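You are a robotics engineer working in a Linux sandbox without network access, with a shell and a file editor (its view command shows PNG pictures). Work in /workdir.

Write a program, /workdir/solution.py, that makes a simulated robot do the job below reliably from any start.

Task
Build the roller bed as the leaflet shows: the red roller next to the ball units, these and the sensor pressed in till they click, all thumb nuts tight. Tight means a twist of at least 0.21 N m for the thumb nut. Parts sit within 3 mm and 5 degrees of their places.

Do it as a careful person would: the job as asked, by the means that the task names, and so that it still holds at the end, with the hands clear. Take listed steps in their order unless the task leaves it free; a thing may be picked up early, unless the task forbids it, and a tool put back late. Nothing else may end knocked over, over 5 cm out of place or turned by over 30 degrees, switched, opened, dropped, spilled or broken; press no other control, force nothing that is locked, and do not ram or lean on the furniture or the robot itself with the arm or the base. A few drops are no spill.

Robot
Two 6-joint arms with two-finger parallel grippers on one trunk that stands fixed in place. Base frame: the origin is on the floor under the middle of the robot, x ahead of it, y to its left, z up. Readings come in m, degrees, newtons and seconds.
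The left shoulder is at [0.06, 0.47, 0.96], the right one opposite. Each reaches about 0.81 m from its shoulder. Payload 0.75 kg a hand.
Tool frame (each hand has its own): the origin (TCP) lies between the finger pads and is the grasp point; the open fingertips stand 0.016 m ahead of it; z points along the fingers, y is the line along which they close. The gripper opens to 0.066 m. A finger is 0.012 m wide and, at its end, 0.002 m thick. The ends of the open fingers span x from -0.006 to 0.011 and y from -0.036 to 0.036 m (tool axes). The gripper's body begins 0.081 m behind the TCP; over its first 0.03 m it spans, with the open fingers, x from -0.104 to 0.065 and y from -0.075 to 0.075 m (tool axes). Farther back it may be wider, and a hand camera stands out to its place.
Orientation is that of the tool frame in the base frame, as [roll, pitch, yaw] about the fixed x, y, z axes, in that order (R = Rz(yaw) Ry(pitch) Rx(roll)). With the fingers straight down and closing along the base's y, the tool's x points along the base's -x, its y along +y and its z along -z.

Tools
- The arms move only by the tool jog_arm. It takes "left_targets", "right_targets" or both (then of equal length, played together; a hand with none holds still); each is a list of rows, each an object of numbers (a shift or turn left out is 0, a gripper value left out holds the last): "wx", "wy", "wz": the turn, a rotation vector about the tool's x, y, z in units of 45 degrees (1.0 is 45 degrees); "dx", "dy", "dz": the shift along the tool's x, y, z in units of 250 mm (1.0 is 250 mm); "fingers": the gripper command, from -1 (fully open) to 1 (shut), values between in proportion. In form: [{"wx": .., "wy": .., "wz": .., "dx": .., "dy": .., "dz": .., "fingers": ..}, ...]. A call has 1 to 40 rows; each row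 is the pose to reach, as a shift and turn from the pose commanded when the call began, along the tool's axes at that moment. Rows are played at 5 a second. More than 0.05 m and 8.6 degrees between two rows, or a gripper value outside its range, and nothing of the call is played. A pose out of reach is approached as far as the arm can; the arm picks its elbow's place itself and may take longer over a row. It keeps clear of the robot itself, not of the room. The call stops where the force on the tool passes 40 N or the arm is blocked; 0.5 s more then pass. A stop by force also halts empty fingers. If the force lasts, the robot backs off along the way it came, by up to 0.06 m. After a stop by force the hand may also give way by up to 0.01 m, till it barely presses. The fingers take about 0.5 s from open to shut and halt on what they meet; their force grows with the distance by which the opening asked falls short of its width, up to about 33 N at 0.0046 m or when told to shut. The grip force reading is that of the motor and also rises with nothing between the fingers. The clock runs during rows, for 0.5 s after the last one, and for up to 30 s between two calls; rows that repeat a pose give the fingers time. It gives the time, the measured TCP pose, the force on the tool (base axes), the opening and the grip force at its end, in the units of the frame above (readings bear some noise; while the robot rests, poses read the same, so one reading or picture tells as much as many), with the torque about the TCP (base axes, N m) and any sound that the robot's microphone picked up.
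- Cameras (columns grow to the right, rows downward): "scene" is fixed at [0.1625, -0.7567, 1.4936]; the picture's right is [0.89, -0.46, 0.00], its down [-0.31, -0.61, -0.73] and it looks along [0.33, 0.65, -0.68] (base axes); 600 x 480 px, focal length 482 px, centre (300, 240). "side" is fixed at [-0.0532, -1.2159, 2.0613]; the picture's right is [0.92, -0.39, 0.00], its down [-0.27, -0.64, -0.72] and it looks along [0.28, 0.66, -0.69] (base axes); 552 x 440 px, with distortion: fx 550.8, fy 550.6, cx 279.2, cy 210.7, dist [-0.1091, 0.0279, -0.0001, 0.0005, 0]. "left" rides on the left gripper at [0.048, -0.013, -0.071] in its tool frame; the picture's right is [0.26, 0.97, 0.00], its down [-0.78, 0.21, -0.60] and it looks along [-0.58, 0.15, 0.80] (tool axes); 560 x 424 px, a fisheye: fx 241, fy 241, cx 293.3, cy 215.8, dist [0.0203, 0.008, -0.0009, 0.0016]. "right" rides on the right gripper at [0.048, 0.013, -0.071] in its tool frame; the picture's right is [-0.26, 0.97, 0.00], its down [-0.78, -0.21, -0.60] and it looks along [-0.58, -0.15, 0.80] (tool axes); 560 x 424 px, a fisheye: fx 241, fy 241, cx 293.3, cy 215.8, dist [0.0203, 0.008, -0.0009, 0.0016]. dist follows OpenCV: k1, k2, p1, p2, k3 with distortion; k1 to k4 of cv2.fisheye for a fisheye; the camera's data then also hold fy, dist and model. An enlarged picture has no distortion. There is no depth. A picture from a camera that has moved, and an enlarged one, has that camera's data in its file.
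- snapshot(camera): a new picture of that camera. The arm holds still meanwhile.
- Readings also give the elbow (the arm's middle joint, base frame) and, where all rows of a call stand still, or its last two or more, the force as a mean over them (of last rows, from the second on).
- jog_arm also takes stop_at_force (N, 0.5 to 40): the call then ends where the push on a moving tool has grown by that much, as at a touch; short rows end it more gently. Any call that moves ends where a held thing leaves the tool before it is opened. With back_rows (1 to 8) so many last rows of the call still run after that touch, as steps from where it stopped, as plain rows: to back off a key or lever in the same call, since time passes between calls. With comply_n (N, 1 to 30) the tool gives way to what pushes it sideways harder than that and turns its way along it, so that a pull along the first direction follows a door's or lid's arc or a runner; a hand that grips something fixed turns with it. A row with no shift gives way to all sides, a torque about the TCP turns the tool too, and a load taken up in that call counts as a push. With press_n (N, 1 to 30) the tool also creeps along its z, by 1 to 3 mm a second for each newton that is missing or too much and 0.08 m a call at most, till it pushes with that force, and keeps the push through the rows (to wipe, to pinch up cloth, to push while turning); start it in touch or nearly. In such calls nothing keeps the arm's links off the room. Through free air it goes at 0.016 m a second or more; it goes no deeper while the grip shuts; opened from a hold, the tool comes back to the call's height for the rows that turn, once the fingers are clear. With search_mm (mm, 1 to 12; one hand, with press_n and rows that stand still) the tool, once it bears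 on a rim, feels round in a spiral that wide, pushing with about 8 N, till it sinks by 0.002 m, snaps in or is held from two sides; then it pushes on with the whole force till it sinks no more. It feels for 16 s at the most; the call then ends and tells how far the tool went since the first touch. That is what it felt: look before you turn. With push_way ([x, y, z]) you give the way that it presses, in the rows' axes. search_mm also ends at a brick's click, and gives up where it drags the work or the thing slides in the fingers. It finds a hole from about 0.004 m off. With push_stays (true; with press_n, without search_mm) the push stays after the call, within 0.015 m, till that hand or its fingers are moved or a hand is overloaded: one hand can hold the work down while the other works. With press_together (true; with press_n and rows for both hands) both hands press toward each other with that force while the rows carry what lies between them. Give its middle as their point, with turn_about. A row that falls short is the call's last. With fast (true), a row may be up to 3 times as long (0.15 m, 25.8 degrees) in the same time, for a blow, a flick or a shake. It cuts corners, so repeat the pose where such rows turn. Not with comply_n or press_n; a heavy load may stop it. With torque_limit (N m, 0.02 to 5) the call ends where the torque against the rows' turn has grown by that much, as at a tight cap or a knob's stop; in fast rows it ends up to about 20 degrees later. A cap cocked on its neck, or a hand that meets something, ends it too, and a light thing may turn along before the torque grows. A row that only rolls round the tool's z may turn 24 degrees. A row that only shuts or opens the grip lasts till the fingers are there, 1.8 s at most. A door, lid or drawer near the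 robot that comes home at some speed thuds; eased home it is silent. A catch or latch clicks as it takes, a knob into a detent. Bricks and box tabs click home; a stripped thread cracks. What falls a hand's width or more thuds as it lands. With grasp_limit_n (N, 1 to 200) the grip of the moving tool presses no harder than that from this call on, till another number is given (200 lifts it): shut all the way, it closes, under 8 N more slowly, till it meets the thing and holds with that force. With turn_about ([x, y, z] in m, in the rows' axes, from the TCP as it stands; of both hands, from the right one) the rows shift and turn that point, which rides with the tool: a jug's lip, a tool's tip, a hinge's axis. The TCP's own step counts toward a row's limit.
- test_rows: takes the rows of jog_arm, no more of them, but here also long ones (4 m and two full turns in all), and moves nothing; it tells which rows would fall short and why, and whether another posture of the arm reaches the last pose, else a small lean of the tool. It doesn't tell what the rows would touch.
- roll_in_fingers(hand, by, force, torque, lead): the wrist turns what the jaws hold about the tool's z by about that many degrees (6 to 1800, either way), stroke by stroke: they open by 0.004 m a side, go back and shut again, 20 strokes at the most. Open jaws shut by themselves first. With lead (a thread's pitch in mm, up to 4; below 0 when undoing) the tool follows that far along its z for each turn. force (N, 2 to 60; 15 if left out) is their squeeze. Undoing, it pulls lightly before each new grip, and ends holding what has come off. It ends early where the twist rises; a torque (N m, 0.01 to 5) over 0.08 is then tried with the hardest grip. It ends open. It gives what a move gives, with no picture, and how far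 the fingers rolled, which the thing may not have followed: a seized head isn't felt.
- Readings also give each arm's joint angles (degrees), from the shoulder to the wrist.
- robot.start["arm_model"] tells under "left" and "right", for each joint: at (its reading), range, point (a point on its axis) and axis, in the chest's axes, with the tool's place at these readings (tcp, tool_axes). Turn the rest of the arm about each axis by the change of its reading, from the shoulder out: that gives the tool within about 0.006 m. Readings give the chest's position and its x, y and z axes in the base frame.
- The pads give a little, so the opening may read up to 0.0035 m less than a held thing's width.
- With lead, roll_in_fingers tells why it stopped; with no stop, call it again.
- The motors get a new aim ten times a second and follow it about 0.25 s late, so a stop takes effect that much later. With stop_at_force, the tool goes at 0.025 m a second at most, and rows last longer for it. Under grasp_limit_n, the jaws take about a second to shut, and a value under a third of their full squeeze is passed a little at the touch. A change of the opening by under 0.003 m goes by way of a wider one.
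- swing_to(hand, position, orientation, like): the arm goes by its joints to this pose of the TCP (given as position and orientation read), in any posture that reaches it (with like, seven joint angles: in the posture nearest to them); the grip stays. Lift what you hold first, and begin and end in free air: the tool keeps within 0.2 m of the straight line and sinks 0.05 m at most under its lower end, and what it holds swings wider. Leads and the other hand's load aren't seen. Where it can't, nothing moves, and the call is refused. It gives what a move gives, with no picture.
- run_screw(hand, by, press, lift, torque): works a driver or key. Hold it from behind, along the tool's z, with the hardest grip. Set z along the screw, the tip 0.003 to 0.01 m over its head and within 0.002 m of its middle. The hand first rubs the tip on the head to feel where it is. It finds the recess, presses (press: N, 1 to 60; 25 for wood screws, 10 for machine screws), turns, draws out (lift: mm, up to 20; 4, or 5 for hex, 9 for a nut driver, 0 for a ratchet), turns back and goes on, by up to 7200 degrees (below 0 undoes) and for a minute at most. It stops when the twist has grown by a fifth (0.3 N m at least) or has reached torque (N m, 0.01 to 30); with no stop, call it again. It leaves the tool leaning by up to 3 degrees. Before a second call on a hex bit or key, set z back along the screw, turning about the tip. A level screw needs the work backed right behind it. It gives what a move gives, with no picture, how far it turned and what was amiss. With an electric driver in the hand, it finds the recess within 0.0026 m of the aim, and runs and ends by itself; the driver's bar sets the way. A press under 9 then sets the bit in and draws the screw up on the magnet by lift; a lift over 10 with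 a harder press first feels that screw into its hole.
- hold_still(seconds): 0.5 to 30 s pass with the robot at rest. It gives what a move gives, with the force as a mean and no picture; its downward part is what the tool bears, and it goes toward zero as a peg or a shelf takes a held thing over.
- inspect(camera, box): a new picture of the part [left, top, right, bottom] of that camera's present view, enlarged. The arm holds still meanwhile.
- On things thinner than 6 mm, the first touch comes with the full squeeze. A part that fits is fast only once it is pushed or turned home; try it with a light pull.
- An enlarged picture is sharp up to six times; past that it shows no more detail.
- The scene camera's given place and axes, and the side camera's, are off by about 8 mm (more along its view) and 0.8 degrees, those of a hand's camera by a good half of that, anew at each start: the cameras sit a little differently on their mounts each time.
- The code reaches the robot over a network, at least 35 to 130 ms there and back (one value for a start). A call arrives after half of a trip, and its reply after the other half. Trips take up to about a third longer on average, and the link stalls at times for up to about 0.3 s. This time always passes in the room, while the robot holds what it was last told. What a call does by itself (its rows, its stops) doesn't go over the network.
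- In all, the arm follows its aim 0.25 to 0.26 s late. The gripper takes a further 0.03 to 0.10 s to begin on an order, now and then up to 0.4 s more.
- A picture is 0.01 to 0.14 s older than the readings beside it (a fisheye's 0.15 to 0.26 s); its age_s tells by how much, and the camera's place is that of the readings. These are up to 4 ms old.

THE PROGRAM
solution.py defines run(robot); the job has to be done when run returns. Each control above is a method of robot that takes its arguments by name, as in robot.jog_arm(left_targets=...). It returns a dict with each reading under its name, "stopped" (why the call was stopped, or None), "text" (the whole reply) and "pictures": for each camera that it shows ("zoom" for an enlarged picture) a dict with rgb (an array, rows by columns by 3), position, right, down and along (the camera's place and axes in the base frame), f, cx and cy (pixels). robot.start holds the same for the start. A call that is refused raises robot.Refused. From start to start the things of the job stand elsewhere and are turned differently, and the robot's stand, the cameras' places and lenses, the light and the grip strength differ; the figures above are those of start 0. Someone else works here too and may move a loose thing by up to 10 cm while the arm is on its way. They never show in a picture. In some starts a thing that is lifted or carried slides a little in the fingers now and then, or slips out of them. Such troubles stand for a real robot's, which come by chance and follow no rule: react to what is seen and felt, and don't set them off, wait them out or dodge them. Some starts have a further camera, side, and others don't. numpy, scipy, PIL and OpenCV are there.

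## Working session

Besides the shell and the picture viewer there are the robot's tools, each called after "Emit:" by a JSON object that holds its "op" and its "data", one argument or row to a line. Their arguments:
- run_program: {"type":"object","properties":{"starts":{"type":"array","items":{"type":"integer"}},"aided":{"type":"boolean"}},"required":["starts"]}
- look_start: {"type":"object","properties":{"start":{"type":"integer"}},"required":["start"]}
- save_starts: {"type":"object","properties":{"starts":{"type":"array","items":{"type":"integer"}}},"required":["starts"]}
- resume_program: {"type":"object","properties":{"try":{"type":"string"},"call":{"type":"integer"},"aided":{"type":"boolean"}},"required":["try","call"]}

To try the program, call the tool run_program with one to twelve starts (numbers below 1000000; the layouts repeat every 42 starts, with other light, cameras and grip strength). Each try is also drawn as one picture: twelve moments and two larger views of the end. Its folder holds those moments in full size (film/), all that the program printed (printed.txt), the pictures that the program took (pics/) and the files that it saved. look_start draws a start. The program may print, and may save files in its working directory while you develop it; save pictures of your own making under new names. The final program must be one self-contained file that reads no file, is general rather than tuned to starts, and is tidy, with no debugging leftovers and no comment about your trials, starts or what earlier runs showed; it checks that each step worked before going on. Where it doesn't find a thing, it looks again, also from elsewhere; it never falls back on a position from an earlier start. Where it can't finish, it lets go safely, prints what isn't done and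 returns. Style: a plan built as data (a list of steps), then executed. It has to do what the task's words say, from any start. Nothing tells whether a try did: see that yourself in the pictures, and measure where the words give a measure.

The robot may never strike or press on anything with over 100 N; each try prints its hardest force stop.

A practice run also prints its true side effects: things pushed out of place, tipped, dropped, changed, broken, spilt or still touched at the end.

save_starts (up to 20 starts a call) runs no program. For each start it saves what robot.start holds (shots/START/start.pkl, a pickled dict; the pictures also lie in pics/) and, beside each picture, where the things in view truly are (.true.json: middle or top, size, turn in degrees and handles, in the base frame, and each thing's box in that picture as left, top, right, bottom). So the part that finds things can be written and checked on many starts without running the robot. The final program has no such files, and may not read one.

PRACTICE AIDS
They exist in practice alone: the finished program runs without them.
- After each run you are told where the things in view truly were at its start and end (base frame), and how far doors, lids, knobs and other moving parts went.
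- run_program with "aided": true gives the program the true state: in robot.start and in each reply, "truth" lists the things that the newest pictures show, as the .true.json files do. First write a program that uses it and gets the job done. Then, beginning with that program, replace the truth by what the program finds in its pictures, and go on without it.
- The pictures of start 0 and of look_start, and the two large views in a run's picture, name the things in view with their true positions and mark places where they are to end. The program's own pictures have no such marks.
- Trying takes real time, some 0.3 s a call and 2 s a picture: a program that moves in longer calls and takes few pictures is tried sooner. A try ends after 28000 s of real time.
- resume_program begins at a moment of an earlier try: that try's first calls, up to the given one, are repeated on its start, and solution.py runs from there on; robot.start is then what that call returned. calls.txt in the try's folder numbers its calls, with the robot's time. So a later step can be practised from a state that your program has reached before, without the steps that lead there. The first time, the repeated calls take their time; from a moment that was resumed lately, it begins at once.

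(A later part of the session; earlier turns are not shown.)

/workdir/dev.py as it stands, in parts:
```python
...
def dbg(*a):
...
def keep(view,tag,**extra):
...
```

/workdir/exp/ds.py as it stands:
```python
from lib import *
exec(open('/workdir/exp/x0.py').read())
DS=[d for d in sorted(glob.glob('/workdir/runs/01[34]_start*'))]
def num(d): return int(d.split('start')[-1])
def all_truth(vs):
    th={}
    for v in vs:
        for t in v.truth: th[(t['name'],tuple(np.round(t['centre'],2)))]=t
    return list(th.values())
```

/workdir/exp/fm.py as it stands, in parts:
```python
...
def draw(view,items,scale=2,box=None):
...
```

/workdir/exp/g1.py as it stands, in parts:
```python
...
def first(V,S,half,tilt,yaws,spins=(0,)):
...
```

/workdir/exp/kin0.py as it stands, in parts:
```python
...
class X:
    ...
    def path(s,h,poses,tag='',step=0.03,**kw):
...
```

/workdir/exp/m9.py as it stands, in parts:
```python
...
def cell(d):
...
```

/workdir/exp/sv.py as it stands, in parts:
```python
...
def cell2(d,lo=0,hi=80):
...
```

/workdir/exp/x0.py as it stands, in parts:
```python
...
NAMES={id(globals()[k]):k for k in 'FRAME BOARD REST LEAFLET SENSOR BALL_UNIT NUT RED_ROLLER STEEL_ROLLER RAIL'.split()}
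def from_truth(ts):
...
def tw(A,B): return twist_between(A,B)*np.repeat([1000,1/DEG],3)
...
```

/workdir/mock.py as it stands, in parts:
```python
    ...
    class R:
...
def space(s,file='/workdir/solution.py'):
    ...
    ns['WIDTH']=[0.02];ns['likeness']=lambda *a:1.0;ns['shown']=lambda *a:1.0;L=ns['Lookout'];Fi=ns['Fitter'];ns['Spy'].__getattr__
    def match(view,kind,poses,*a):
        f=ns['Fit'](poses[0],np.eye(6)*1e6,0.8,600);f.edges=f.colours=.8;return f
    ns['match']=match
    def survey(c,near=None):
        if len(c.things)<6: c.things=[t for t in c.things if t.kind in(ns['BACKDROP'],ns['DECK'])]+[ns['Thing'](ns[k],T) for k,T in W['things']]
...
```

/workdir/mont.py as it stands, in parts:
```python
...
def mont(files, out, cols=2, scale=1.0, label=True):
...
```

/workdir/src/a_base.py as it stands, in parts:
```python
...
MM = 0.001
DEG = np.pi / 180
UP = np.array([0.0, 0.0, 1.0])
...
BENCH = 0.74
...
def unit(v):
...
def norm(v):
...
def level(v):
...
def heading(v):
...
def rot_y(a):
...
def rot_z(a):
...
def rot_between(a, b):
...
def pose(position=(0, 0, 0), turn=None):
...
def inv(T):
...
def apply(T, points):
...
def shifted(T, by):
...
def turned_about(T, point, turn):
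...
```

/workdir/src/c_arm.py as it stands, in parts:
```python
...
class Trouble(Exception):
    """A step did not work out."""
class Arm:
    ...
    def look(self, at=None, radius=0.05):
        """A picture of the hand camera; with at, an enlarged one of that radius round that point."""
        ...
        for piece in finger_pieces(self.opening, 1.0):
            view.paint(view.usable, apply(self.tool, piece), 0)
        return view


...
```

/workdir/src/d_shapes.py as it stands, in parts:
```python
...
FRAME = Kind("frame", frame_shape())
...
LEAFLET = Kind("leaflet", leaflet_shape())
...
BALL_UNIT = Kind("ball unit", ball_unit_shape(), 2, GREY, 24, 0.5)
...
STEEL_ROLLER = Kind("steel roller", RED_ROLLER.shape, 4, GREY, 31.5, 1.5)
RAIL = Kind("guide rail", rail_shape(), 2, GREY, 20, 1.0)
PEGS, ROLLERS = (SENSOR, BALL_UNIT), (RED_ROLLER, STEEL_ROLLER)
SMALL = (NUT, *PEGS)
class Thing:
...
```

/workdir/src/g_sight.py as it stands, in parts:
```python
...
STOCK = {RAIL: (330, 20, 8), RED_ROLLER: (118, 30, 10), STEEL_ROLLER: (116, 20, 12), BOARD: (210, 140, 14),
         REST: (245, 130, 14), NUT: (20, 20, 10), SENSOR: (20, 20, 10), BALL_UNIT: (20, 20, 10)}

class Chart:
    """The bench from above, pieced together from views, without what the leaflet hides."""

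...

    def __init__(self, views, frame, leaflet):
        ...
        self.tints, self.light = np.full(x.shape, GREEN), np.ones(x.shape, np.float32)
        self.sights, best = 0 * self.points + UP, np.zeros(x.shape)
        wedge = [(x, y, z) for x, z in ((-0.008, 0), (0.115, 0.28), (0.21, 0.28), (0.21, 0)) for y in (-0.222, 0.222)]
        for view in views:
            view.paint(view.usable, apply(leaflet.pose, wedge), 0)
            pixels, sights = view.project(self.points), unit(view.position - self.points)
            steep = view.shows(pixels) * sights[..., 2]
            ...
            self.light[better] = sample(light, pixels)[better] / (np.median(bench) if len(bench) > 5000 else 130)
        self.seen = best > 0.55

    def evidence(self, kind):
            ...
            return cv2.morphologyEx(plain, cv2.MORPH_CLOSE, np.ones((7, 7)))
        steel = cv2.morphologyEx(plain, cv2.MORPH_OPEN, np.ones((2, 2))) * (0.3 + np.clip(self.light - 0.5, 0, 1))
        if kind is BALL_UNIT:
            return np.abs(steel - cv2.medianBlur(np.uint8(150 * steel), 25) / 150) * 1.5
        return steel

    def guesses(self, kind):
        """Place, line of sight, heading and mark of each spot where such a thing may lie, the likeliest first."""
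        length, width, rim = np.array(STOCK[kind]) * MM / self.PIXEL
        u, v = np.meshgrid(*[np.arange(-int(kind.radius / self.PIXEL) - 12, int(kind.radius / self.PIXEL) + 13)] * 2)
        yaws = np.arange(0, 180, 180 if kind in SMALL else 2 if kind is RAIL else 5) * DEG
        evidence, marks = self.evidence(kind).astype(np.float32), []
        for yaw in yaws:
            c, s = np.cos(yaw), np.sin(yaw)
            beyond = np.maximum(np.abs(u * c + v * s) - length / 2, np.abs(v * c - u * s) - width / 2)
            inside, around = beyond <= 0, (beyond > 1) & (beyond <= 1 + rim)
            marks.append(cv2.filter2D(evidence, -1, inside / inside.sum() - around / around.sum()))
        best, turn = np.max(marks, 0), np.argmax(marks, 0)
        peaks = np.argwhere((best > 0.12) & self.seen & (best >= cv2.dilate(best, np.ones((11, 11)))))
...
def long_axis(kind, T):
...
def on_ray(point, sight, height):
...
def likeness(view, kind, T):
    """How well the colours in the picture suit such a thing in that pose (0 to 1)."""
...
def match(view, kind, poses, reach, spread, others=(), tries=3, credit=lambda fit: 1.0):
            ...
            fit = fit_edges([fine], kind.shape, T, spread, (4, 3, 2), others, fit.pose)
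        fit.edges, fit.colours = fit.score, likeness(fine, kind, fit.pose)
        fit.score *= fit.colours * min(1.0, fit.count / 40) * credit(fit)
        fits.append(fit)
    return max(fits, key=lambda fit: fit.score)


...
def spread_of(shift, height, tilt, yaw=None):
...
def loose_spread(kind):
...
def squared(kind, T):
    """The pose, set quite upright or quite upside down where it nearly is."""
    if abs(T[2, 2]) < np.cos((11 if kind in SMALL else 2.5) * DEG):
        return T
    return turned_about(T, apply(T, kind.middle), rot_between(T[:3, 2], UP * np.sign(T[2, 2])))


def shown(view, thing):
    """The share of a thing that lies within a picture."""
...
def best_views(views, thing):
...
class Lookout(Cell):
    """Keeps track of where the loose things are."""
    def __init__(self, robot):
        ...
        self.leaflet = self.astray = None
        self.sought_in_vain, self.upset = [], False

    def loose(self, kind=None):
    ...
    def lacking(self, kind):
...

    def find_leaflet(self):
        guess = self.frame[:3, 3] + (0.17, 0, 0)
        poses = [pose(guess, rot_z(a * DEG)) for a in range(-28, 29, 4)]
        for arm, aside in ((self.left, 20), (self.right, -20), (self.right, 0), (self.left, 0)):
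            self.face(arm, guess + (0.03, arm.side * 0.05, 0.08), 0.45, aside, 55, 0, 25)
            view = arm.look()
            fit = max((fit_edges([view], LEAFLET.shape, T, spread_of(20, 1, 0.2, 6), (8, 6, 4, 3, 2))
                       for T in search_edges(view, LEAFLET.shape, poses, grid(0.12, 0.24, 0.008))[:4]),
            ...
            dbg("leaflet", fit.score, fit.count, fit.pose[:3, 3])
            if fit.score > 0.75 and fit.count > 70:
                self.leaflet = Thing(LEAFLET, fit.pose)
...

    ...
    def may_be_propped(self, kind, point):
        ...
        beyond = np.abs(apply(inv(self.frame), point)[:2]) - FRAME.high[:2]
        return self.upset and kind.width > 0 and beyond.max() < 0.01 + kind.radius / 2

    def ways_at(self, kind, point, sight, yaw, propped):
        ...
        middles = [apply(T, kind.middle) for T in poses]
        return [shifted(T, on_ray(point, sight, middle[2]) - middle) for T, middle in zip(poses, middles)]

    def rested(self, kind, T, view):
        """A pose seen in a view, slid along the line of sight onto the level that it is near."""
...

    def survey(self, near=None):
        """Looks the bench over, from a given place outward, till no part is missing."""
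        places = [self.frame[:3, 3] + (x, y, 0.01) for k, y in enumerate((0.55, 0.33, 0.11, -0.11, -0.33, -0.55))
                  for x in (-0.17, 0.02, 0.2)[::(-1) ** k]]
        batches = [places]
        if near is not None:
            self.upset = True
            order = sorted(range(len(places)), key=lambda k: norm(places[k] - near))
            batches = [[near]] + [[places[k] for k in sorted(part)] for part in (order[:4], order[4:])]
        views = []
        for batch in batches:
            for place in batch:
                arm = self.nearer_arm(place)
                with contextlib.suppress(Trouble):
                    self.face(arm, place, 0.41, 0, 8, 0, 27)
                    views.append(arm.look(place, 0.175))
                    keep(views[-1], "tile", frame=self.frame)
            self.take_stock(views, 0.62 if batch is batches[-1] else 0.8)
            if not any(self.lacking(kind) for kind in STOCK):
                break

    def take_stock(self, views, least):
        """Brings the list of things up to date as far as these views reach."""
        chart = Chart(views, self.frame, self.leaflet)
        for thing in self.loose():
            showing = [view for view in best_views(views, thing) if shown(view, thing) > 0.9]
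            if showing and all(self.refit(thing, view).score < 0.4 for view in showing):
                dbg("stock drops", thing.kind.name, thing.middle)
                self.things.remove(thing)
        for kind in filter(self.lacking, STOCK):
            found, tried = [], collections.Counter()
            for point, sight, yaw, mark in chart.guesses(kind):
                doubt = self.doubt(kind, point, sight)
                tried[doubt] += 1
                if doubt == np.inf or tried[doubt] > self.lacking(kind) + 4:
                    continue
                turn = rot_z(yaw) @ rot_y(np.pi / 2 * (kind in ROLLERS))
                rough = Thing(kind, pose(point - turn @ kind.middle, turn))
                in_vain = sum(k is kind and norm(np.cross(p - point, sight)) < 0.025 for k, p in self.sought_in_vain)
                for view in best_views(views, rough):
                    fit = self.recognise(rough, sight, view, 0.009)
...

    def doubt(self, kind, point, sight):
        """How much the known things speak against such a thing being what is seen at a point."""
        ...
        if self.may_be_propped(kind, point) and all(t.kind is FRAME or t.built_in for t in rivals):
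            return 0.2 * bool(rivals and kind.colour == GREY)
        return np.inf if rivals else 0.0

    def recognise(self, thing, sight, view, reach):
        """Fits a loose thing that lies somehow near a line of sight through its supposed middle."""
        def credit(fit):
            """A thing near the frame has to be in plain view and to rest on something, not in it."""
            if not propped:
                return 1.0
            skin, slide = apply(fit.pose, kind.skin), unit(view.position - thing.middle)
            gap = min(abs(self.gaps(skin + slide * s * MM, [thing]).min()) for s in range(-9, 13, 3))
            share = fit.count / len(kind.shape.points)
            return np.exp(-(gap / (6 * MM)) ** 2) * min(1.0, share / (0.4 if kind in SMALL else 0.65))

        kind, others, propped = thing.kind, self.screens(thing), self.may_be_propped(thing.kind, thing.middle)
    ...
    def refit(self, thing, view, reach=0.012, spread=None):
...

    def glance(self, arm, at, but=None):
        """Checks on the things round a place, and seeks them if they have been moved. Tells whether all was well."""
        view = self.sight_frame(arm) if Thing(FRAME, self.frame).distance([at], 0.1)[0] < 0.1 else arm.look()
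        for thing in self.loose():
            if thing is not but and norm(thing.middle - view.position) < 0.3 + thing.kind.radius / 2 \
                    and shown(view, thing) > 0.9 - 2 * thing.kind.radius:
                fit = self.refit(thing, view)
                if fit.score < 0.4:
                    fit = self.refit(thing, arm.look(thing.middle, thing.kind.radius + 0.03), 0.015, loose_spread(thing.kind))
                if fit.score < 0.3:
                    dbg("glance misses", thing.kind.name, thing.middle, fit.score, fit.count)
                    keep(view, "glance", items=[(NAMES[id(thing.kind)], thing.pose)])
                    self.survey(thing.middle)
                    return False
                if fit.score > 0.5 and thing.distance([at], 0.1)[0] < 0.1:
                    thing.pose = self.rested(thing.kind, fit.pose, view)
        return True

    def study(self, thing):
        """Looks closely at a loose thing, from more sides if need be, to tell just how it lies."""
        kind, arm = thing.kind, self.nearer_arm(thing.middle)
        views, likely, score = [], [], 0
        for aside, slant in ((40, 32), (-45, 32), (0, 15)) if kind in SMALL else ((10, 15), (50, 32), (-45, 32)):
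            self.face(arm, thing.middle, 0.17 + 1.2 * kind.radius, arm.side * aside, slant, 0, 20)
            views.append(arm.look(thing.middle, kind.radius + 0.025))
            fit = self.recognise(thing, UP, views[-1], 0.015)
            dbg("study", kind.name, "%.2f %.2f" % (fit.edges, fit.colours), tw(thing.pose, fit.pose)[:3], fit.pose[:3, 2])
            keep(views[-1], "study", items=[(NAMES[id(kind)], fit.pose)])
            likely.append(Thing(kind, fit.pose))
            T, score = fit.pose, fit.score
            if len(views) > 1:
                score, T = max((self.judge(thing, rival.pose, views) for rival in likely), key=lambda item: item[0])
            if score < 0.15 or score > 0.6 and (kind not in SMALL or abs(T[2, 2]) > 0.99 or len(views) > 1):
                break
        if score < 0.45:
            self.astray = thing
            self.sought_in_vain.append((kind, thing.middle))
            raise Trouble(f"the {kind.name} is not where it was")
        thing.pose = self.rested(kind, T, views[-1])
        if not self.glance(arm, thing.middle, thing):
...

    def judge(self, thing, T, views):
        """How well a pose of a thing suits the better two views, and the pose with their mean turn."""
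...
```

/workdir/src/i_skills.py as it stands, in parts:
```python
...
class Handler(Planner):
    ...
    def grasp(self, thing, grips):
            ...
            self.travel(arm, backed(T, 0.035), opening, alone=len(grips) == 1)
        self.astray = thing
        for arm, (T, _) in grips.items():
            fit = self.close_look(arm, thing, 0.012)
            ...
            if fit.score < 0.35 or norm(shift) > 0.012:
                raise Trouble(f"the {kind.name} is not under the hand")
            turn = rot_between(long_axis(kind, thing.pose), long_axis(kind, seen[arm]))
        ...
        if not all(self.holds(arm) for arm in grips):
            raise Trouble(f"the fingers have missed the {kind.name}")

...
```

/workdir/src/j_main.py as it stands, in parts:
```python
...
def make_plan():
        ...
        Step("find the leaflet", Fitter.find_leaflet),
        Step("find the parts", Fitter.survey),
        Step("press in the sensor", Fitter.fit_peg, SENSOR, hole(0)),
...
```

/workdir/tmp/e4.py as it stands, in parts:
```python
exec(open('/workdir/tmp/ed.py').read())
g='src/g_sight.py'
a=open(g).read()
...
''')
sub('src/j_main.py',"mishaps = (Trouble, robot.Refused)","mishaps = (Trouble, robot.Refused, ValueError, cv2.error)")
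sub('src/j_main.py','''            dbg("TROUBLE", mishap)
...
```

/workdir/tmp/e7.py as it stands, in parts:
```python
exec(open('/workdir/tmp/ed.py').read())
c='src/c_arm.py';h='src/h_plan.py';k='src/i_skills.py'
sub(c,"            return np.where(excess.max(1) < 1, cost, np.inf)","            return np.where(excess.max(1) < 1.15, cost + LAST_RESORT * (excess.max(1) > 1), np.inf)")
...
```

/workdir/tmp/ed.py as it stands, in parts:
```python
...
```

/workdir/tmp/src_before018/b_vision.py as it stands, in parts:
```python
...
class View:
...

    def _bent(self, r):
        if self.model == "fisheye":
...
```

```bash
cd /workdir && cp -r src tmp/src_018 && cat > tmp/e1.py <<'EOF'
import sys;sys.path.insert(0,'tmp')
from ed import sub
f='src/g_sight.py'
sub(f,'''class Chart:
''','''def speckle(patch):
    """How much a patch of colours changes in all directions at once, as where round steel mirrors the room."""
    down, right = np.gradient(patch, axis=(0, 1))
    a, b, c = (cv2.blur(product.sum(2), (3, 3)) for product in (down * down, down * right, right * right))
    return np.sqrt(np.maximum((a + c) / 2 - np.hypot((a - c) / 2, b), 0))


class Chart:
''')
sub(f,'''        self.sights, best = 0 * self.points + UP, np.zeros(x.shape)
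''','''        self.sights, self.speckle, best = 0 * self.points + UP, np.zeros(x.shape), np.zeros(x.shape)
''')
sub(f,'''            view.paint(view.usable, apply(leaflet.pose, wedge), 0)
''','''            view.blank(apply(leaflet.pose, wedge))
''')
sub(f,'''        self.seen = best > 0.55
''','''            self.speckle[better] = speckle(sample(view.smooth(1.2), pixels))[better]
        self.seen = best > 0.55
''')
sub(f,'''        steel = cv2.morphologyEx(plain, cv2.MORPH_OPEN, np.ones((2, 2))) * (0.3 + np.clip(self.light - 0.5, 0, 1))
        if kind is BALL_UNIT:
            return np.abs(steel - cv2.medianBlur(np.uint8(150 * steel), 25) / 150) * 1.5
        return steel

    def guesses(self, kind):
        """Place, line of sight, heading and mark of each spot where such a thing may lie, the likeliest first."""
        length, width, rim = np.array(STOCK[kind]) * MM / self.PIXEL
        u, v = np.meshgrid(*[np.arange(-int(kind.radius / self.PIXEL) - 12, int(kind.radius / self.PIXEL) + 13)] * 2)
        yaws = np.arange(0, 180, 180 if kind in SMALL else 2 if kind is RAIL else 5) * DEG
        evidence, marks = self.evidence(kind).astype(np.float32), []
        for yaw in yaws:
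            c, s = np.cos(yaw), np.sin(yaw)
            beyond = np.maximum(np.abs(u * c + v * s) - length / 2, np.abs(v * c - u * s) - width / 2)
            inside, around = beyond <= 0, (beyond > 1) & (beyond <= 1 + rim)
            marks.append(cv2.filter2D(evidence, -1, inside / inside.sum() - around / around.sum()))
''','''        return cv2.morphologyEx(plain, cv2.MORPH_OPEN, np.ones((2, 2))) * (0.3 + np.clip(self.light - 0.5, 0, 1))

    def marks(self, kind, yaws):
        """For each heading, how much each pixel looks like the middle of such a thing."""
        length, width, rim = np.array(STOCK[kind]) * MM / self.PIXEL
        u, v = np.meshgrid(*[np.arange(-int(kind.radius / self.PIXEL) - 12, int(kind.radius / self.PIXEL) + 13)] * 2)
        if kind is BALL_UNIT:
            disc, glints = np.hypot(u, v) < 0.56 * width, self.speckle * np.isin(self.tints, (GREY, GREEN))
            return [1 / cv2.filter2D(15 / (glints + 1), -1, disc / disc.sum())]
        evidence, marks = self.evidence(kind).astype(np.float32), []
        for yaw in yaws:
            c, s = np.cos(yaw), np.sin(yaw)
            beyond = np.maximum(np.abs(u * c + v * s) - length / 2, np.abs(v * c - u * s) - width / 2)
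            inside, around = beyond <= 0, (beyond > 1) & (beyond <= 1 + rim)
            marks.append(cv2.filter2D(evidence, -1, inside / inside.sum() - around / around.sum()))
        return marks

    def guesses(self, kind):
        """Place, line of sight, heading and mark of each spot where such a thing may lie, the likeliest first."""
        yaws = np.arange(0, 180, 180 if kind in SMALL else 2 if kind is RAIL else 5) * DEG
        marks = self.marks(kind, yaws)
''')
sub(f,'''def match(view''','''def gleam(view, kind, T):
    """How well the picture shows a steel roller's streaks of light or a ball unit's glints in that pose (0 to 1)."""
    middle = apply(T, kind.middle)
    if kind is STEEL_ROLLER:
        view, facing = view.at_scale(middle, 3.5), heading(apply(inv(T), view.position))
        z, a = np.meshgrid(np.linspace(-55, 55, 56), facing + np.linspace(-65, 65, 11) * DEG)
        patch = sample(view.smooth(0.8), view.project(apply(T, np.stack([16 * np.cos(a), 16 * np.sin(a), z], -1) * MM)))
        across = np.median(np.abs(np.diff(np.median(patch[..., 0], axis=1))))
        along = np.linalg.norm(patch[:, 2:] - patch[:, :-2], axis=-1).mean()
        return float(np.interp(across / (along + 1e-3), (1.2, 2.5), (0, 1)))
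    if kind is BALL_UNIT:
        view = view.at_scale(middle, 1.5)
        square = middle + grid(0.012, 0.012, 0.0015) @ rot_between(UP, unit(view.position - middle)).T
        glints = speckle(sample(view.smooth(0.8), view.project(square).reshape(17, 17, 2))).ravel()
        return min(1.0, np.percentile(glints[np.linalg.norm(square - middle, axis=1) < 0.011], 30) / 6)
    return 1.0


def match(view''')
sub(f,'''        fit.edges, fit.colours = fit.score, likeness(fine, kind, fit.pose)
        fit.score *= fit.colours * min(1.0, fit.count / 40) * credit(fit)
''','''        fit.edges, fit.colours, fit.credit = fit.score, likeness(fine, kind, fit.pose), credit(fit)  # dev
        fit.score *= likeness(fine, kind, fit.pose) * min(1.0, fit.count / 40) * credit(fit)
''')
sub(f,'''    """The pose, set quite upright or quite upside down where it nearly is."""
    if abs(T[2, 2]) < np.cos((11 if kind in SMALL else 2.5) * DEG):
        return T
    return turned_about(T, apply(T, kind.middle), rot_between(T[:3, 2], UP * np.sign(T[2, 2])))
''','''    """The pose, set quite upright, upside down or on its side where it nearly is."""
    axis = T[:3, 2]
    if abs(axis[2]) > np.cos((11 if kind in SMALL else 2.5) * DEG):
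        axis = UP * np.sign(axis[2])
    elif kind in SMALL and abs(axis[2]) < np.sin(7 * DEG):
        axis = level(axis)
    return turned_about(T, apply(T, kind.middle), rot_between(T[:3, 2], axis))
''')
sub(f,'''        self.sought_in_vain, self.upset = [], False
''','''        self.sought_in_vain, self.surveys = [], 0
''')
sub(f,'''    def find_leaflet(self):
''','''    def misses_at(self, kind, point):
        return sum(k is kind and norm((p - point)[:2]) < 0.025 for k, p in self.sought_in_vain)

    def missed(self, thing, complaint):
        """Notes that a thing was not where it was sought, and gives the trouble to be raised."""
        self.astray = thing
        self.sought_in_vain.append((thing.kind, thing.middle))
        return Trouble(f"the {thing.kind.name} {complaint}")

    def find_leaflet(self):
''')
sub(f,'''            view = arm.look()
            fit = max((fit_edges([view], LEAFLET''','''            view = self.sight_frame(arm)
            fit = max((fit_edges([view], LEAFLET''')
sub(f,'''        for arm, aside in ((self.left, 20), (self.right, -20), (self.right, 0), (self.left, 0)):
''','''        for arm, aside, least in ((self.left, 20, 0.75), (self.right, -20, 0.7), (self.right, 0, 0.6), (self.left, 0, 0.55)):
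''')
sub(f,'fit.score > 0.75 and fit.count > 70','fit.score > least and fit.count > 70')
sub(f,'return self.upset and kind','return self.surveys > 0 and kind')
a=open(f).read();i=a.index('    def survey(');j=a.index('    def doubt(')
a=a[:i]+'''    def survey(self, near=None):
        """Looks the bench over, from a given place outward, till no part is missing; each time from other sides."""
        places = [self.frame[:3, 3] + (x, y, 0.01) for k, y in enumerate((0.55, 0.33, 0.11, -0.11, -0.33, -0.55))
                  for x in (-0.17, 0.02, 0.2)[::(-1) ** k]]
        batches, views = [places], []
        if near is not None:
            order = sorted(range(len(places)), key=lambda k: norm(places[k] - near))
            batches = [[near]] + [[places[k] for k in sorted(part)] for part in (order[:4], order[4:])]
        aside, slant = ((0, 8), (0, 8), (45, 20), (-45, 20))[self.surveys % 4]
        for batch, least in zip(batches, (0.5, 0.45, 0.34)[-len(batches):]):
            for place in batch:
                arm = self.nearer_arm(place)
                with contextlib.suppress(Trouble):
                    self.face(arm, place, 0.41, aside, slant, 0, 27)
                    views.append(arm.look(place, 0.175))
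                    keep(views[-1], "tile", frame=self.frame, leaflet=self.leaflet.pose)
            if near is None:
                self.refine_leaflet(views)
            self.take_stock(views, least)
            if not any(self.lacking(kind) for kind in STOCK):
                break
        self.surveys += 1

    def refine_leaflet(self, views):
        coarse = [view.at_scale(view.on_plane(view.centre, BENCH), 0.6) for view in views]
        fit = fit_edges(coarse, LEAFLET.shape, self.leaflet.pose, spread_of(10, 0.5, 0.1, 3), (8, 6, 4, 3, 2))
        dbg("leaflet refined", fit.score, fit.count, tw(self.leaflet.pose, fit.pose))
        if fit.score > 0.5:
            self.leaflet.pose = fit.pose

    def take_stock(self, views, least):
        """Brings the list of things up to date as far as these views reach."""
        chart = Chart(views, self.frame, self.leaflet)
        for thing in self.loose():
            showing = [view for view in best_views(views, thing) if shown(view, thing) > 0.9]
            if showing and all(self.refit(thing, view).score < 0.4 for view in showing):
                dbg("stock drops", thing.kind.name, thing.middle)
                self.things.remove(thing)
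        for kind in filter(self.lacking, STOCK):
            found, tried = [], collections.Counter()
            for point, sight, yaw, mark in chart.guesses(kind):
                doubt = self.doubt(kind, point, sight)
                tried[doubt] += 1
                if doubt == np.inf or tried[doubt] > self.lacking(kind) + 6 \\
                        or sum(score > 0.7 for _, score, _, _ in found) >= self.lacking(kind) + 1:
                    continue
                turn = rot_z(yaw) @ rot_y(np.pi / 2 * (kind in ROLLERS))
                rough = Thing(kind, pose(point - turn @ kind.middle, turn))
                fits = [(self.recognise(rough, sight, view, 0.009), view) for view in best_views(views, rough)]
                for fit, view in sorted(fits, key=lambda item: item[0].score)[-1:]:
                    thing = Thing(kind, self.rested(kind, fit.pose, view))
                    misses = self.misses_at(kind, thing.middle)
                    score = fit.score - doubt - 0.08 * min(misses, 2) * (least > 0.4)
                    found.append((score + 0.4 * min(mark, 1) - 0.15 * misses, score, thing, view))
            for _, score, thing, view in sorted(found, key=lambda item: -item[0]):
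                if self.lacking(kind) and score > least \\
                        and self.doubt(kind, thing.middle, unit(view.position - thing.middle)) < np.inf:
                    self.things.append(thing)
                    dbg("stock", kind.name, "%.2f" % score, thing.middle * 1000, thing.pose[2, 2].round(2))

'''+a[j:]
open(f,'w').write(a)
sub(f,'return 0.2 * bool(rivals','return 0.08 * bool(rivals')
sub(f,'''            if not propped:
                return 1.0
''','''            if not propped:
                return gleam(view, kind, fit.pose)
''')
sub(f,'''            share = fit.count / len(kind.shape.points)
            return np.exp(-(gap / (6 * MM)) ** 2) * min(1.0, share / (0.4 if kind in SMALL else 0.65))
''','''            share = fit.count / len(kind.shape.points) / (0.4 if kind in SMALL else 0.65)
            return gleam(view, kind, fit.pose) * np.exp(-(gap / (6 * MM)) ** 2) * min(1.0, share)
''')
sub(f,'''        return [shifted(T, on_ray(point, sight, middle[2]) - middle) for T, middle in zip(poses, middles)]
''','''        return [shifted(T, on_ray(point, sight, middle[2]) - middle + along * long_axis(kind, T))
                for T, middle in zip(poses, middles) for along in ((0,) if kind in SMALL else (0, -0.014, 0.014))]
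''')
a=open(f).read();i=a.index('    def glance(');j=a.index('    def judge(')
a=a[:i]+'''    def glance(self, arm, at, but=None):
        """Checks that the things round a place have not been moved."""
        view = self.sight_frame(arm) if Thing(FRAME, self.frame).distance([at], 0.1)[0] < 0.1 else arm.look()
        for thing in self.loose():
            kind = thing.kind
            if thing is not but and norm(thing.middle - view.position) < 0.3 + kind.radius / 2 \\
                    and shown(view, thing) > 0.9 - 2 * kind.radius:
                fit = self.refit(thing, view)
                if fit.score < 0.4:
                    fit = self.refit(thing, arm.look(thing.middle, kind.radius + 0.03), 0.015, loose_spread(kind))
                if fit.score < 0.3 and self.misses_at(kind, thing.middle) < 2:
                    keep(view, "glance", items=[(NAMES[id(kind)], thing.pose)])
                    raise self.missed(thing, "has been moved")
                if fit.score > 0.5 and thing.distance([at], 0.1)[0] < 0.1:
                    thing.pose = self.rested(kind, fit.pose, view)

    def study(self, thing):
        """Looks closely at a loose thing, from more sides if need be, to tell just how it lies."""
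        kind, arm, misses = thing.kind, self.nearer_arm(thing.middle), self.misses_at(thing.kind, thing.middle)
        views, likely, score = [], [], 0
        sides = [(40, 32), (-45, 32), (0, 15)] if kind in SMALL else [(10, 15), (50, 32), (-45, 32)]
        for aside, slant in np.roll(sides, misses, axis=0):
            self.face(arm, thing.middle, 0.17 + 1.2 * kind.radius, arm.side * aside, slant, 0, 20)
            views.append(arm.look(thing.middle, kind.radius + 0.025))
            fit = self.recognise(thing, UP, views[-1], 0.015)
            dbg("study", kind.name, "%.2f %.2f %.2f" % (fit.edges, fit.colours, fit.credit), tw(thing.pose, fit.pose)[:3], fit.pose[:3, 2])
            keep(views[-1], "study", items=[(NAMES[id(kind)], fit.pose)])
            likely.append(fit.pose)
            T, score = fit.pose, fit.score
            if len(views) > 1:
                score, T = max((self.judge(thing, rival, views) for rival in likely), key=lambda item: item[0])
            if score < 0.15 or score > 0.6 and (kind not in SMALL or abs(T[2, 2]) > 0.99 or len(views) > 1):
                break
        if score < 0.45 - 0.04 * min(misses, 3):
            raise self.missed(thing, "is not where it was")
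        thing.pose = self.rested(kind, T, views[-1])
        self.glance(arm, thing.middle, thing)

'''+a[j:]
open(f,'w').write(a)
f='src/b_vision.py'
sub(f,'''    def _bent(self, r):''','''    def blank(self, points):
        """Rules out what lies behind a convex body."""
        self.paint(self.usable, points, 0)
        self._reduced = {}

    def _bent(self, r):''')
sub('src/c_arm.py','view.paint(view.usable, apply(self.tool, piece), 0)','view.blank(apply(self.tool, piece))')
sub('src/i_skills.py','''        self.astray = thing
        for arm, (T, _) in grips.items():''','''        self.astray = thing
        for arm, (T, _) in grips.items():''')
sub('src/i_skills.py','raise Trouble(f"the {kind.name} is not under the hand")','raise self.missed(thing, "is not under the hand")')
sub('src/i_skills.py','raise Trouble(f"the fingers have missed the {kind.name}")','raise self.missed(thing, "is not between the fingers")')
EOF
python3 tmp/e1.py && sed -i 's/f.edges=f.colours=.8/f.edges=f.colours=f.credit=.8/' mock.py && cat > exp/m12.py <<'EOF'
__name__='x';exec(open('exp/m9.py').read())
lib.tw=tw
for d in DS[int(sys.argv[1])::2]:
    c,vs=cell(d);c.sought_in_vain=[];c.surveys=len(sys.argv)>2;tr=from_truth(all_truth(vs));t0=time.time();R={}
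    old=Lookout.recognise
    def rec(s,thing,*a):
        f=old(s,thing,*a);k=thing.kind;m=apply(f.pose,k.middle)
        e,i=min((norm(t.middle-m),i) for i,t in enumerate(tr) if t.kind is k)
        if e<0.018 or e>0.03+k.radius: key=(k.name,i if e<0.018 else -1);R[key]=max(R.get(key,0),f.score)
        return f
    L=[];lib.dbg=lambda *a:L.append(a);c.refine_leaflet(vs)
    Lookout.recognise=rec;c.take_stock(vs,0.34);Lookout.recognise=old
    miss=[(t.kind.name,np.round(t.middle,3)) for t in tr if min([norm(t.middle-u.middle) for u in c.things if u.kind is t.kind]+[1])>0.019]
    print(num(d),'%.0fs'%(time.time()-t0),len(c.things),miss,*['%s %s/%.2f'%(n[:5],'%.2f'%min([v for (k,i),v in R.items() if k==n and i>=0]),R.get((n,-1),0)) for n in('ball unit','steel roller','guide rail','thumb nut','roller rest','board')],'leaf %.2f'%L[0][1],L[0][3][[0,1,5]].round())
EOF
(./py exp/m12.py 0 > tmp/o0.txt 2>&1 & ./py exp/m12.py 1 > tmp/o1.txt 2>&1; wait); cat tmp/o0.txt tmp/o1.txt
```

```text
85 32s 17 [] ball  0.66/0.14 steel 0.68/0.00 guide 1.00/0.34 thumb 0.60/0.00 rolle 0.98/0.48 board 0.90/0.53 leaf 0.88 [-2. -1.  0.]
87 47s 17 [] ball  0.84/0.18 steel 0.61/0.08 guide 1.00/0.00 thumb 0.88/0.00 rolle 0.91/0.67 board 0.83/0.47 leaf 0.77 [-3. -1. -0.]
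90 46s 17 [] ball  0.98/0.26 steel 0.59/0.00 guide 1.00/0.00 thumb 0.67/0.00 rolle 0.99/0.58 board 0.85/0.57 leaf 0.74 [5. 1. 1.]
92 57s 17 [] ball  0.87/0.16 steel 0.68/0.00 guide 1.00/0.35 thumb 0.78/0.00 rolle 0.97/0.00 board 1.00/0.94 leaf 0.83 [ 0.  2. -0.]
136 54s 17 [] ball  0.43/0.15 steel 0.67/0.00 guide 1.00/0.31 thumb 0.87/0.00 rolle 0.96/0.84 board 0.91/0.80 leaf 0.73 [-1. -2.  0.]
139 51s 17 [] ball  0.81/0.18 steel 0.72/0.00 guide 1.00/0.00 thumb 0.52/0.00 rolle 0.97/0.90 board 0.90/0.48 leaf 0.80 [2. 2. 0.]
143 53s 17 [] ball  0.81/0.17 steel 0.70/0.00 guide 1.00/0.05 thumb 0.82/0.00 rolle 0.95/0.70 board 0.95/0.52 leaf 0.75 [-1. -3.  0.]
86 35s 17 [] ball  0.93/0.16 steel 0.34/0.00 guide 0.95/0.38 thumb 0.68/0.00 rolle 0.89/0.00 board 0.85/0.51 leaf 0.72 [ 1. -1. -0.]
88 41s 17 [] ball  0.82/0.11 steel 0.64/0.00 guide 1.00/0.09 thumb 0.88/0.00 rolle 0.96/0.98 board 0.97/0.63 leaf 0.85 [ 0.  4. -1.]
91 55s 17 [] ball  0.92/0.12 steel 0.60/0.00 guide 0.99/0.40 thumb 0.82/0.00 rolle 0.96/0.73 board 0.98/0.56 leaf 0.78 [-2. -3.  1.]
93 55s 17 [] ball  0.87/0.13 steel 0.69/0.00 guide 1.00/0.00 thumb 0.75/0.00 rolle 0.96/0.84 board 1.00/0.62 leaf 0.89 [-0.  0.  0.]
138 52s 17 [] ball  0.90/0.13 steel 0.56/0.00 guide 1.00/0.21 thumb 0.80/0.00 rolle 0.93/0.74 board 0.97/0.59 leaf 0.80 [ 1.  0. -0.]
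140 47s 17 [] ball  0.67/0.19 steel 0.56/0.00 guide 0.97/0.00 thumb 0.89/0.00 rolle 0.91/0.00 board 0.88/0.58 leaf 0.84 [ 2.  1. -0.]
145 53s 17 [] ball  0.92/0.26 steel 0.61/0.00 guide 0.99/0.42 thumb 0.87/0.00 rolle 0.89/0.64 board 0.91/0.48 leaf 0.87 [ 1. -1. -0.]
```

```bash
cd /workdir && cat > exp/m13.py <<'EOF'
exec(open('exp/sv.py').read());__name__='x';exec(open('exp/m9.py').read())
lib.tw=tw;old=Lookout.recognise
def rec(s,thing,*a):
    f=old(s,thing,*a)
    if f.score>0.2 and thing.kind in SHOW: print('    try',thing.kind.name,'%.2f = e%.2f c%.2f k%.2f n%d'%(f.score,f.edges,f.colours,f.credit,f.count),np.round(apply(inv(s.frame)@f.pose,thing.kind.middle)*1000))
    return f
Lookout.recognise=rec
def D(*a):
    if a[0]!='stock' or a[1] in [k.name for k in SHOW]: print('  ',*a)
lib.dbg=D
for arg in sys.argv[1:]:
    p=arg.split(':');SHOW=[dict(b=BALL_UNIT,s=STEEL_ROLLER)[x] for x in p[-1]];print(arg);t0=time.time()
    if len(p)==2: c,vs=cell([d for d in DS if num(d)==int(p[0])][0]);c.surveys=0
    else: c,vs=cell2(glob.glob('runs/0*_start'+p[0])[-1],int(p[1]),int(p[2]));c.surveys=int(p[1])>0
    c.sought_in_vain=[]
    if len(vs)>12: c.refine_leaflet(vs)
    c.take_stock(vs,0.34);print('   lacking',[k.name for k in STOCK if c.lacking(k)],'%.0fs'%(time.time()-t0))
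EOF
(./py exp/m13.py 86:s 136:b 170:142:181:b 180:118:120:b > tmp/o0.txt 2>&1 & ./py exp/m13.py 175:0:80:bs 177:0:80:bs 170:317:356:b > tmp/o1.txt 2>&1; wait); cat tmp/o0.txt tmp/o1.txt
```

```text
86:s
   leaflet refined 0.7216952443122864 293 [ 0.93 -1.07 -0.36  0.01 -0.   -0.3 ]
    try steel roller 0.66 = e0.66 c1.00 k1.00 n244 [-537.  -37.   15.]
    try steel roller 0.83 = e0.83 c1.00 k1.00 n243 [-538.  -37.   13.]
    try steel roller 0.34 = e0.54 c1.00 k0.63 n245 [-208. -122.   18.]
    try steel roller 0.83 = e0.83 c1.00 k1.00 n200 [-377.  -27.   18.]
    try steel roller 0.80 = e0.80 c1.00 k1.00 n172 [-378.  -26.   20.]
    try steel roller 0.70 = e0.70 c1.00 k1.00 n231 [-278.  -17.   20.]
    try steel roller 0.69 = e0.69 c1.00 k1.00 n249 [-278.  -15.   15.]
   stock steel roller 0.83 [434.08 410.95 756.15] 0.0
   stock steel roller 0.83 [444.15 249.52 758.54] -0.04
   stock steel roller 0.70 [453.98 150.05 758.21] -0.04
   stock steel roller 0.34 [348.46  80.21 756.55] 0.01
   lacking [] 55s
136:b
   leaflet refined 0.7312143445014954 227 [-0.58 -2.    0.59  0.   -0.01  0.31]
    try ball unit 1.00 = e1.00 c1.00 k1.00 n75 [408.  67.  20.]
    try ball unit 0.91 = e0.91 c1.00 k1.00 n94 [407.  68.  19.]
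    try ball unit 0.43 = e0.43 c1.00 k1.00 n180 [208.  33.  13.]
    try ball unit 0.42 = e0.46 c1.00 k0.92 n199 [208.  32.  13.]
   stock ball unit 1.00 [ 634.59 -495.28  760.3 ] 1.0
   stock ball unit 0.43 [ 603.64 -294.58  752.  ] 0.0
   lacking [] 51s
170:142:181:b
   leaflet refined 0.784702718257904 359 [ 1.35  1.32 -0.18  0.04  0.   -0.43]
    try ball unit 0.80 = e0.80 c1.00 k1.00 n160 [ 361. -100.   15.]
    try ball unit 0.75 = e0.75 c1.00 k1.00 n161 [361. -99.  18.]
    try ball unit 0.22 = e0.32 c1.00 k0.68 n108 [140. -33.  35.]
    try ball unit 0.66 = e0.67 c1.00 k0.99 n120 [136.  36.  53.]
    try ball unit 0.74 = e0.77 c1.00 k0.97 n116 [137.  31.  51.]
    try ball unit 0.22 = e0.49 c1.00 k0.45 n131 [-205.  -82.   60.]
    try ball unit 0.21 = e0.56 c1.00 k0.38 n104 [-148.  -88.   36.]
    try ball unit 0.20 = e0.45 c1.00 k0.45 n219 [-455.   12.   15.]
    try ball unit 0.21 = e0.48 c1.00 k0.45 n127 [-252.  -64.   24.]
   stock ball unit 0.80 [ 371.39 -489.09  754.3 ] 1.0
   stock ball unit 0.66 [ 502.6  -265.01  788.3 ] 1.0
   lacking [] 190s
180:118:120:b
    try ball unit 0.46 = e0.46 c1.00 k1.00 n172 [257. 102.  19.]
    try ball unit 0.23 = e0.41 c1.00 k0.57 n98 [-77.  32.  17.]
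   stock ball unit 0.46 [ 583.8  -234.77  756.19] 0.93
   lacking ['guide rail', 'red roller', 'steel roller', 'thumb nut', 'ball unit'] 155s
175:0:80:bs
   leaflet refined 0.5796473622322083 268 [ 0.56 -5.25 -0.1  -0.05  0.   -0.01]
    try steel roller 0.73 = e0.73 c1.00 k1.00 n244 [-441.   36.   19.]
    try steel roller 0.84 = e0.84 c1.00 k1.00 n243 [-440.   34.   18.]
    try steel roller 0.76 = e0.76 c1.00 k1.00 n243 [-390.   36.   19.]
    try steel roller 0.83 = e0.83 c1.00 k1.00 n240 [-390.   33.   19.]
    try steel roller 0.57 = e0.57 c1.00 k1.00 n245 [-293.   34.   17.]
    try steel roller 0.50 = e0.63 c1.00 k0.79 n146 [-295.   37.   18.]
    try steel roller 0.69 = e0.69 c1.00 k1.00 n235 [-131.    9.   20.]
    try steel roller 0.63 = e0.63 c1.00 k1.00 n169 [-129.   12.   16.]
   stock steel roller 0.84 [459.99 409.35 757.19] -0.02
   stock steel roller 0.83 [458.98 358.57 756.87] 0.01
   stock steel roller 0.69 [433.76 100.68 762.1 ] -0.0
   stock steel roller 0.57 [459.95 262.31 757.95] -0.03
    try ball unit 0.93 = e0.93 c1.00 k1.00 n160 [210. 116.  12.]
    try ball unit 0.77 = e0.77 c1.00 k1.00 n171 [210. 115.  13.]
    try ball unit 0.88 = e0.88 c1.00 k1.00 n102 [395. -13.  29.]
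    try ball unit 0.91 = e0.91 c1.00 k1.00 n73 [395. -15.  16.]
   stock ball unit 0.93 [ 540.94 -241.07  754.3 ] 1.0
   stock ball unit 0.91 [ 410.16 -427.64  760.3 ] 1.0
   lacking [] 65s
177:0:80:bs
   leaflet refined 0.8689956068992615 229 [-1.76  0.65  0.54  0.02  0.01  0.18]
    try steel roller 0.73 = e0.73 c1.00 k1.00 n222 [-486.  -22.   15.]
    try steel roller 0.75 = e0.75 c1.00 k1.00 n205 [-487.  -22.   14.]
    try steel roller 0.65 = e0.65 c1.00 k1.00 n241 [-285.  -95.   20.]
    try steel roller 0.71 = e0.71 c1.00 k1.00 n233 [-284.  -96.   19.]
    try steel roller 0.72 = e0.72 c1.00 k1.00 n202 [-386.  -38.   19.]
    try steel roller 0.68 = e0.68 c1.00 k1.00 n248 [-386.  -36.   15.]
    try steel roller 0.59 = e0.59 c1.00 k1.00 n239 [-196.  -21.   16.]
    try steel roller 0.60 = e0.60 c1.00 k1.00 n225 [-200.  -20.   16.]
   stock steel roller 0.75 [448.01 409.29 756.91] 0.02
   stock steel roller 0.71 [374.33 206.87 756.86] 0.01
   stock steel roller 0.72 [431.62 308.79 756.59] -0.01
   stock steel roller 0.60 [450.21 123.84 758.35] -0.04
    try ball unit 0.77 = e0.77 c1.00 k1.00 n160 [388. 146.  13.]
    try ball unit 0.74 = e0.74 c1.00 k1.00 n171 [386. 150.  14.]
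    try ball unit 0.75 = e0.75 c1.00 k1.00 n160 [195. 164.  11.]
    try ball unit 0.67 = e0.67 c1.00 k1.00 n162 [194. 162.  14.]
    try ball unit 0.25 = e0.52 c1.00 k0.47 n81 [416. -30.  20.]
   stock ball unit 0.77 [ 617.08 -463.79  756.2 ] 0.94
   stock ball unit 0.75 [ 633.53 -271.82  756.15] 0.94
   lacking [] 60s
170:317:356:b
   leaflet refined 0.8153305053710938 332 [ 2.76  0.62 -0.13  0.02 -0.   -0.11]
    try ball unit 0.33 = e0.37 c1.00 k0.90 n110 [186.  24.  14.]
    try ball unit 0.46 = e0.48 c1.00 k0.95 n220 [184.  19.  29.]
    try ball unit 0.74 = e0.75 c1.00 k1.00 n132 [137.  39.  41.]
    try ball unit 0.77 = e0.77 c1.00 k1.00 n108 [143.  34.  53.]
    try ball unit 0.24 = e0.29 c1.00 k0.83 n124 [179.  15.  33.]
    try ball unit 0.39 = e0.43 c1.00 k0.92 n130 [184.  18.  14.]
   stock ball unit 0.69 [ 506.24 -270.68  790.3 ] 0.92
   stock ball unit 0.46 [ 490.94 -312.14  768.  ] 0.0
   lacking [] 283s
```

```bash
cd /workdir && cat > tmp/e2.py <<'EOF'
import sys;sys.path.insert(0,'tmp')
from ed import sub
f='src/g_sight.py'
sub(f,'((0,) if kind in SMALL else (0, -0.014, 0.014))','((0, -0.014, 0.014) if kind in ROLLERS else (0,))')
sub(f,'((0, 8), (0, 8), (45, 20), (-45, 20))[self.surveys % 4]','((0, 8), (40, 16), (-40, 16))[self.surveys % 3]')
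sub(f,'''    def survey(self, near=None):''','''    def find_parts(self):
        while self.surveys < 3 and any(self.lacking(kind) for kind in STOCK):
            self.survey()

    def survey(self, near=None):''')
sub(f,'''score = fit.score - doubt - 0.08 * min(misses, 2) * (least > 0.4)''','''score = fit.score - 0.25 * (kind not in SMALL + ROLLERS) - doubt - 0.1 * misses * (least > 0.4)''')
sub(f,'sum(score > 0.7 for','sum(score > 0.6 for')
sub('src/j_main.py','Fitter.survey','Fitter.find_parts')
EOF
python3 tmp/e2.py; cat > exp/m14.py <<'EOF'
__name__='x';exec(open('exp/m9.py').read())
c,vs=cell([d for d in DS if num(d)==86][0]);c.surveys=0;c.sought_in_vain=[];ch=Chart(vs,c.frame,c.leaflet);k=STEEL_ROLLER;ims=[]
for p,s,yaw,m in ch.guesses(k)[:14]:
    if norm(p[:2]-(0.348,0.08))<0.05:
        turn=rot_z(yaw)@rot_y(np.pi/2);r=Thing(k,pose(p-turn@k.middle,turn));print(p*1000,yaw/DEG,m,[round(shown(v,r),2) for v in vs])
        for v in best_views(vs,r):
            f=c.recognise(r,s,v,0.009);print(f.score,f.edges,f.credit);ims.append(draw(v,[(k.shape,f.pose)],1))
mont(ims,'tmp/a.png',2)
EOF
./py exp/m14.py
```

```text
Traceback (most recent call last):
  File "/workdir/exp/m14.py", line 8, in <module>
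    mont(ims,'tmp/a.png',2)
    ~~~~^^^^^^^^^^^^^^^^^^^
  File "/workdir/mont.py", line 6, in mont
    w=max(i.width for i in ims);h=max(i.height for i in ims)
ValueError: max() iterable argument is empty
```

View /workdir/tmp/a.png

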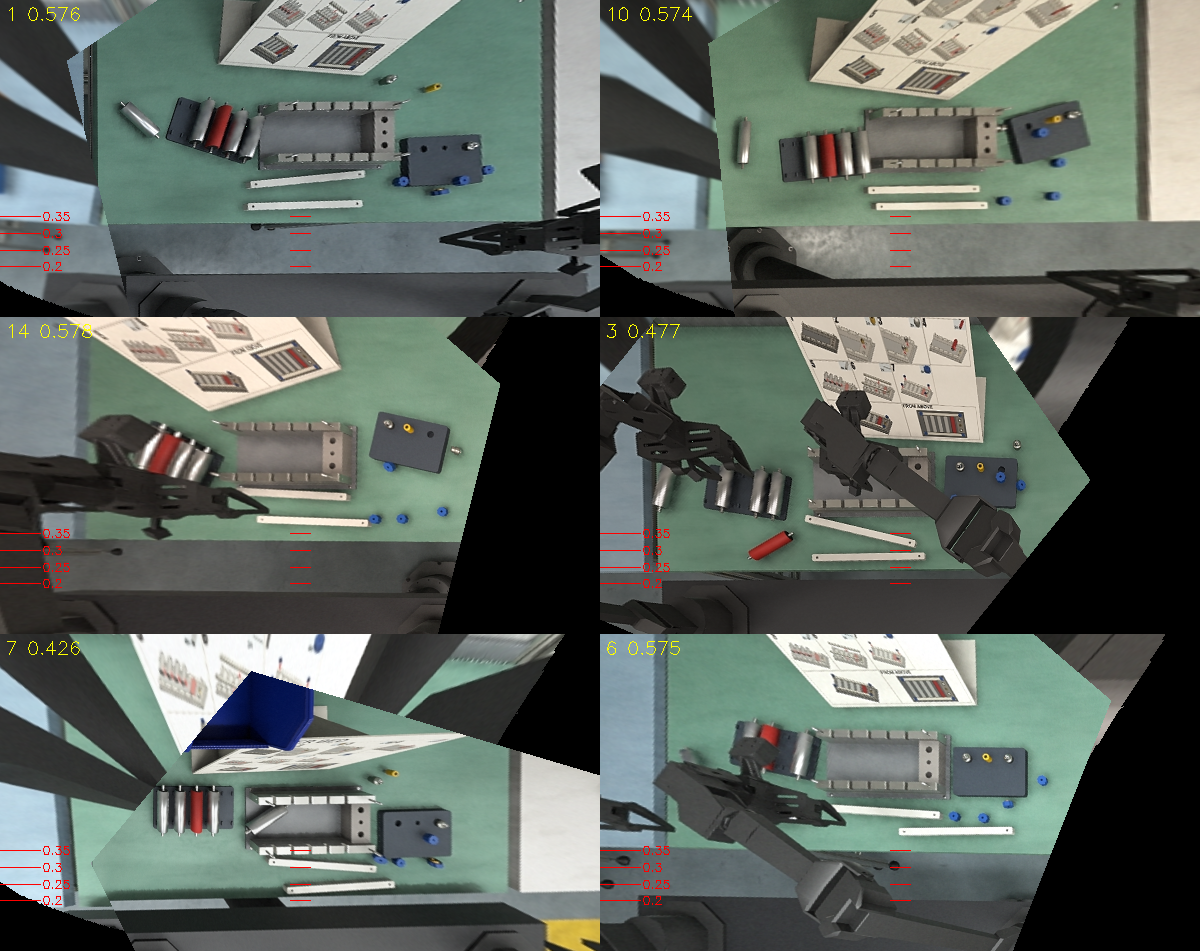

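```bash
cd /workdir && sed -i 's/for p,s,yaw,m in ch.guesses(k)\[:14\]:/for i,(p,s,yaw,m) in enumerate(ch.guesses(k)):/; s/print(p\*1000/print(i,p*1000/; s/^mont.*/ims.append(cv2.cvtColor(np.uint8(ch.evidence(k)*190).T[::-1,::-1].copy(),cv2.COLOR_GRAY2RGB));mont(ims[-3:],"tmp\/a.png",3)/' exp/m14.py; ./py exp/m14.py
```

```text
17 [346.46  81.92 755.6 ] 5.0 0.8033001 [np.float64(0.0), np.float64(0.69), np.float64(1.0), np.float64(0.15), np.float64(0.0), np.float64(0.0), np.float64(0.0), np.float64(0.0), np.float64(0.0), np.float64(0.0), np.float64(0.06), np.float64(0.4), np.float64(0.0), np.float64(0.0), np.float64(0.0), np.float64(0.0), np.float64(0.0), np.float64(0.0)]
0.34372948328866376 0.5425020456314087 0.6336003450246958
0.17871184454975264 0.5791938304901123 0.30855274200439453
```

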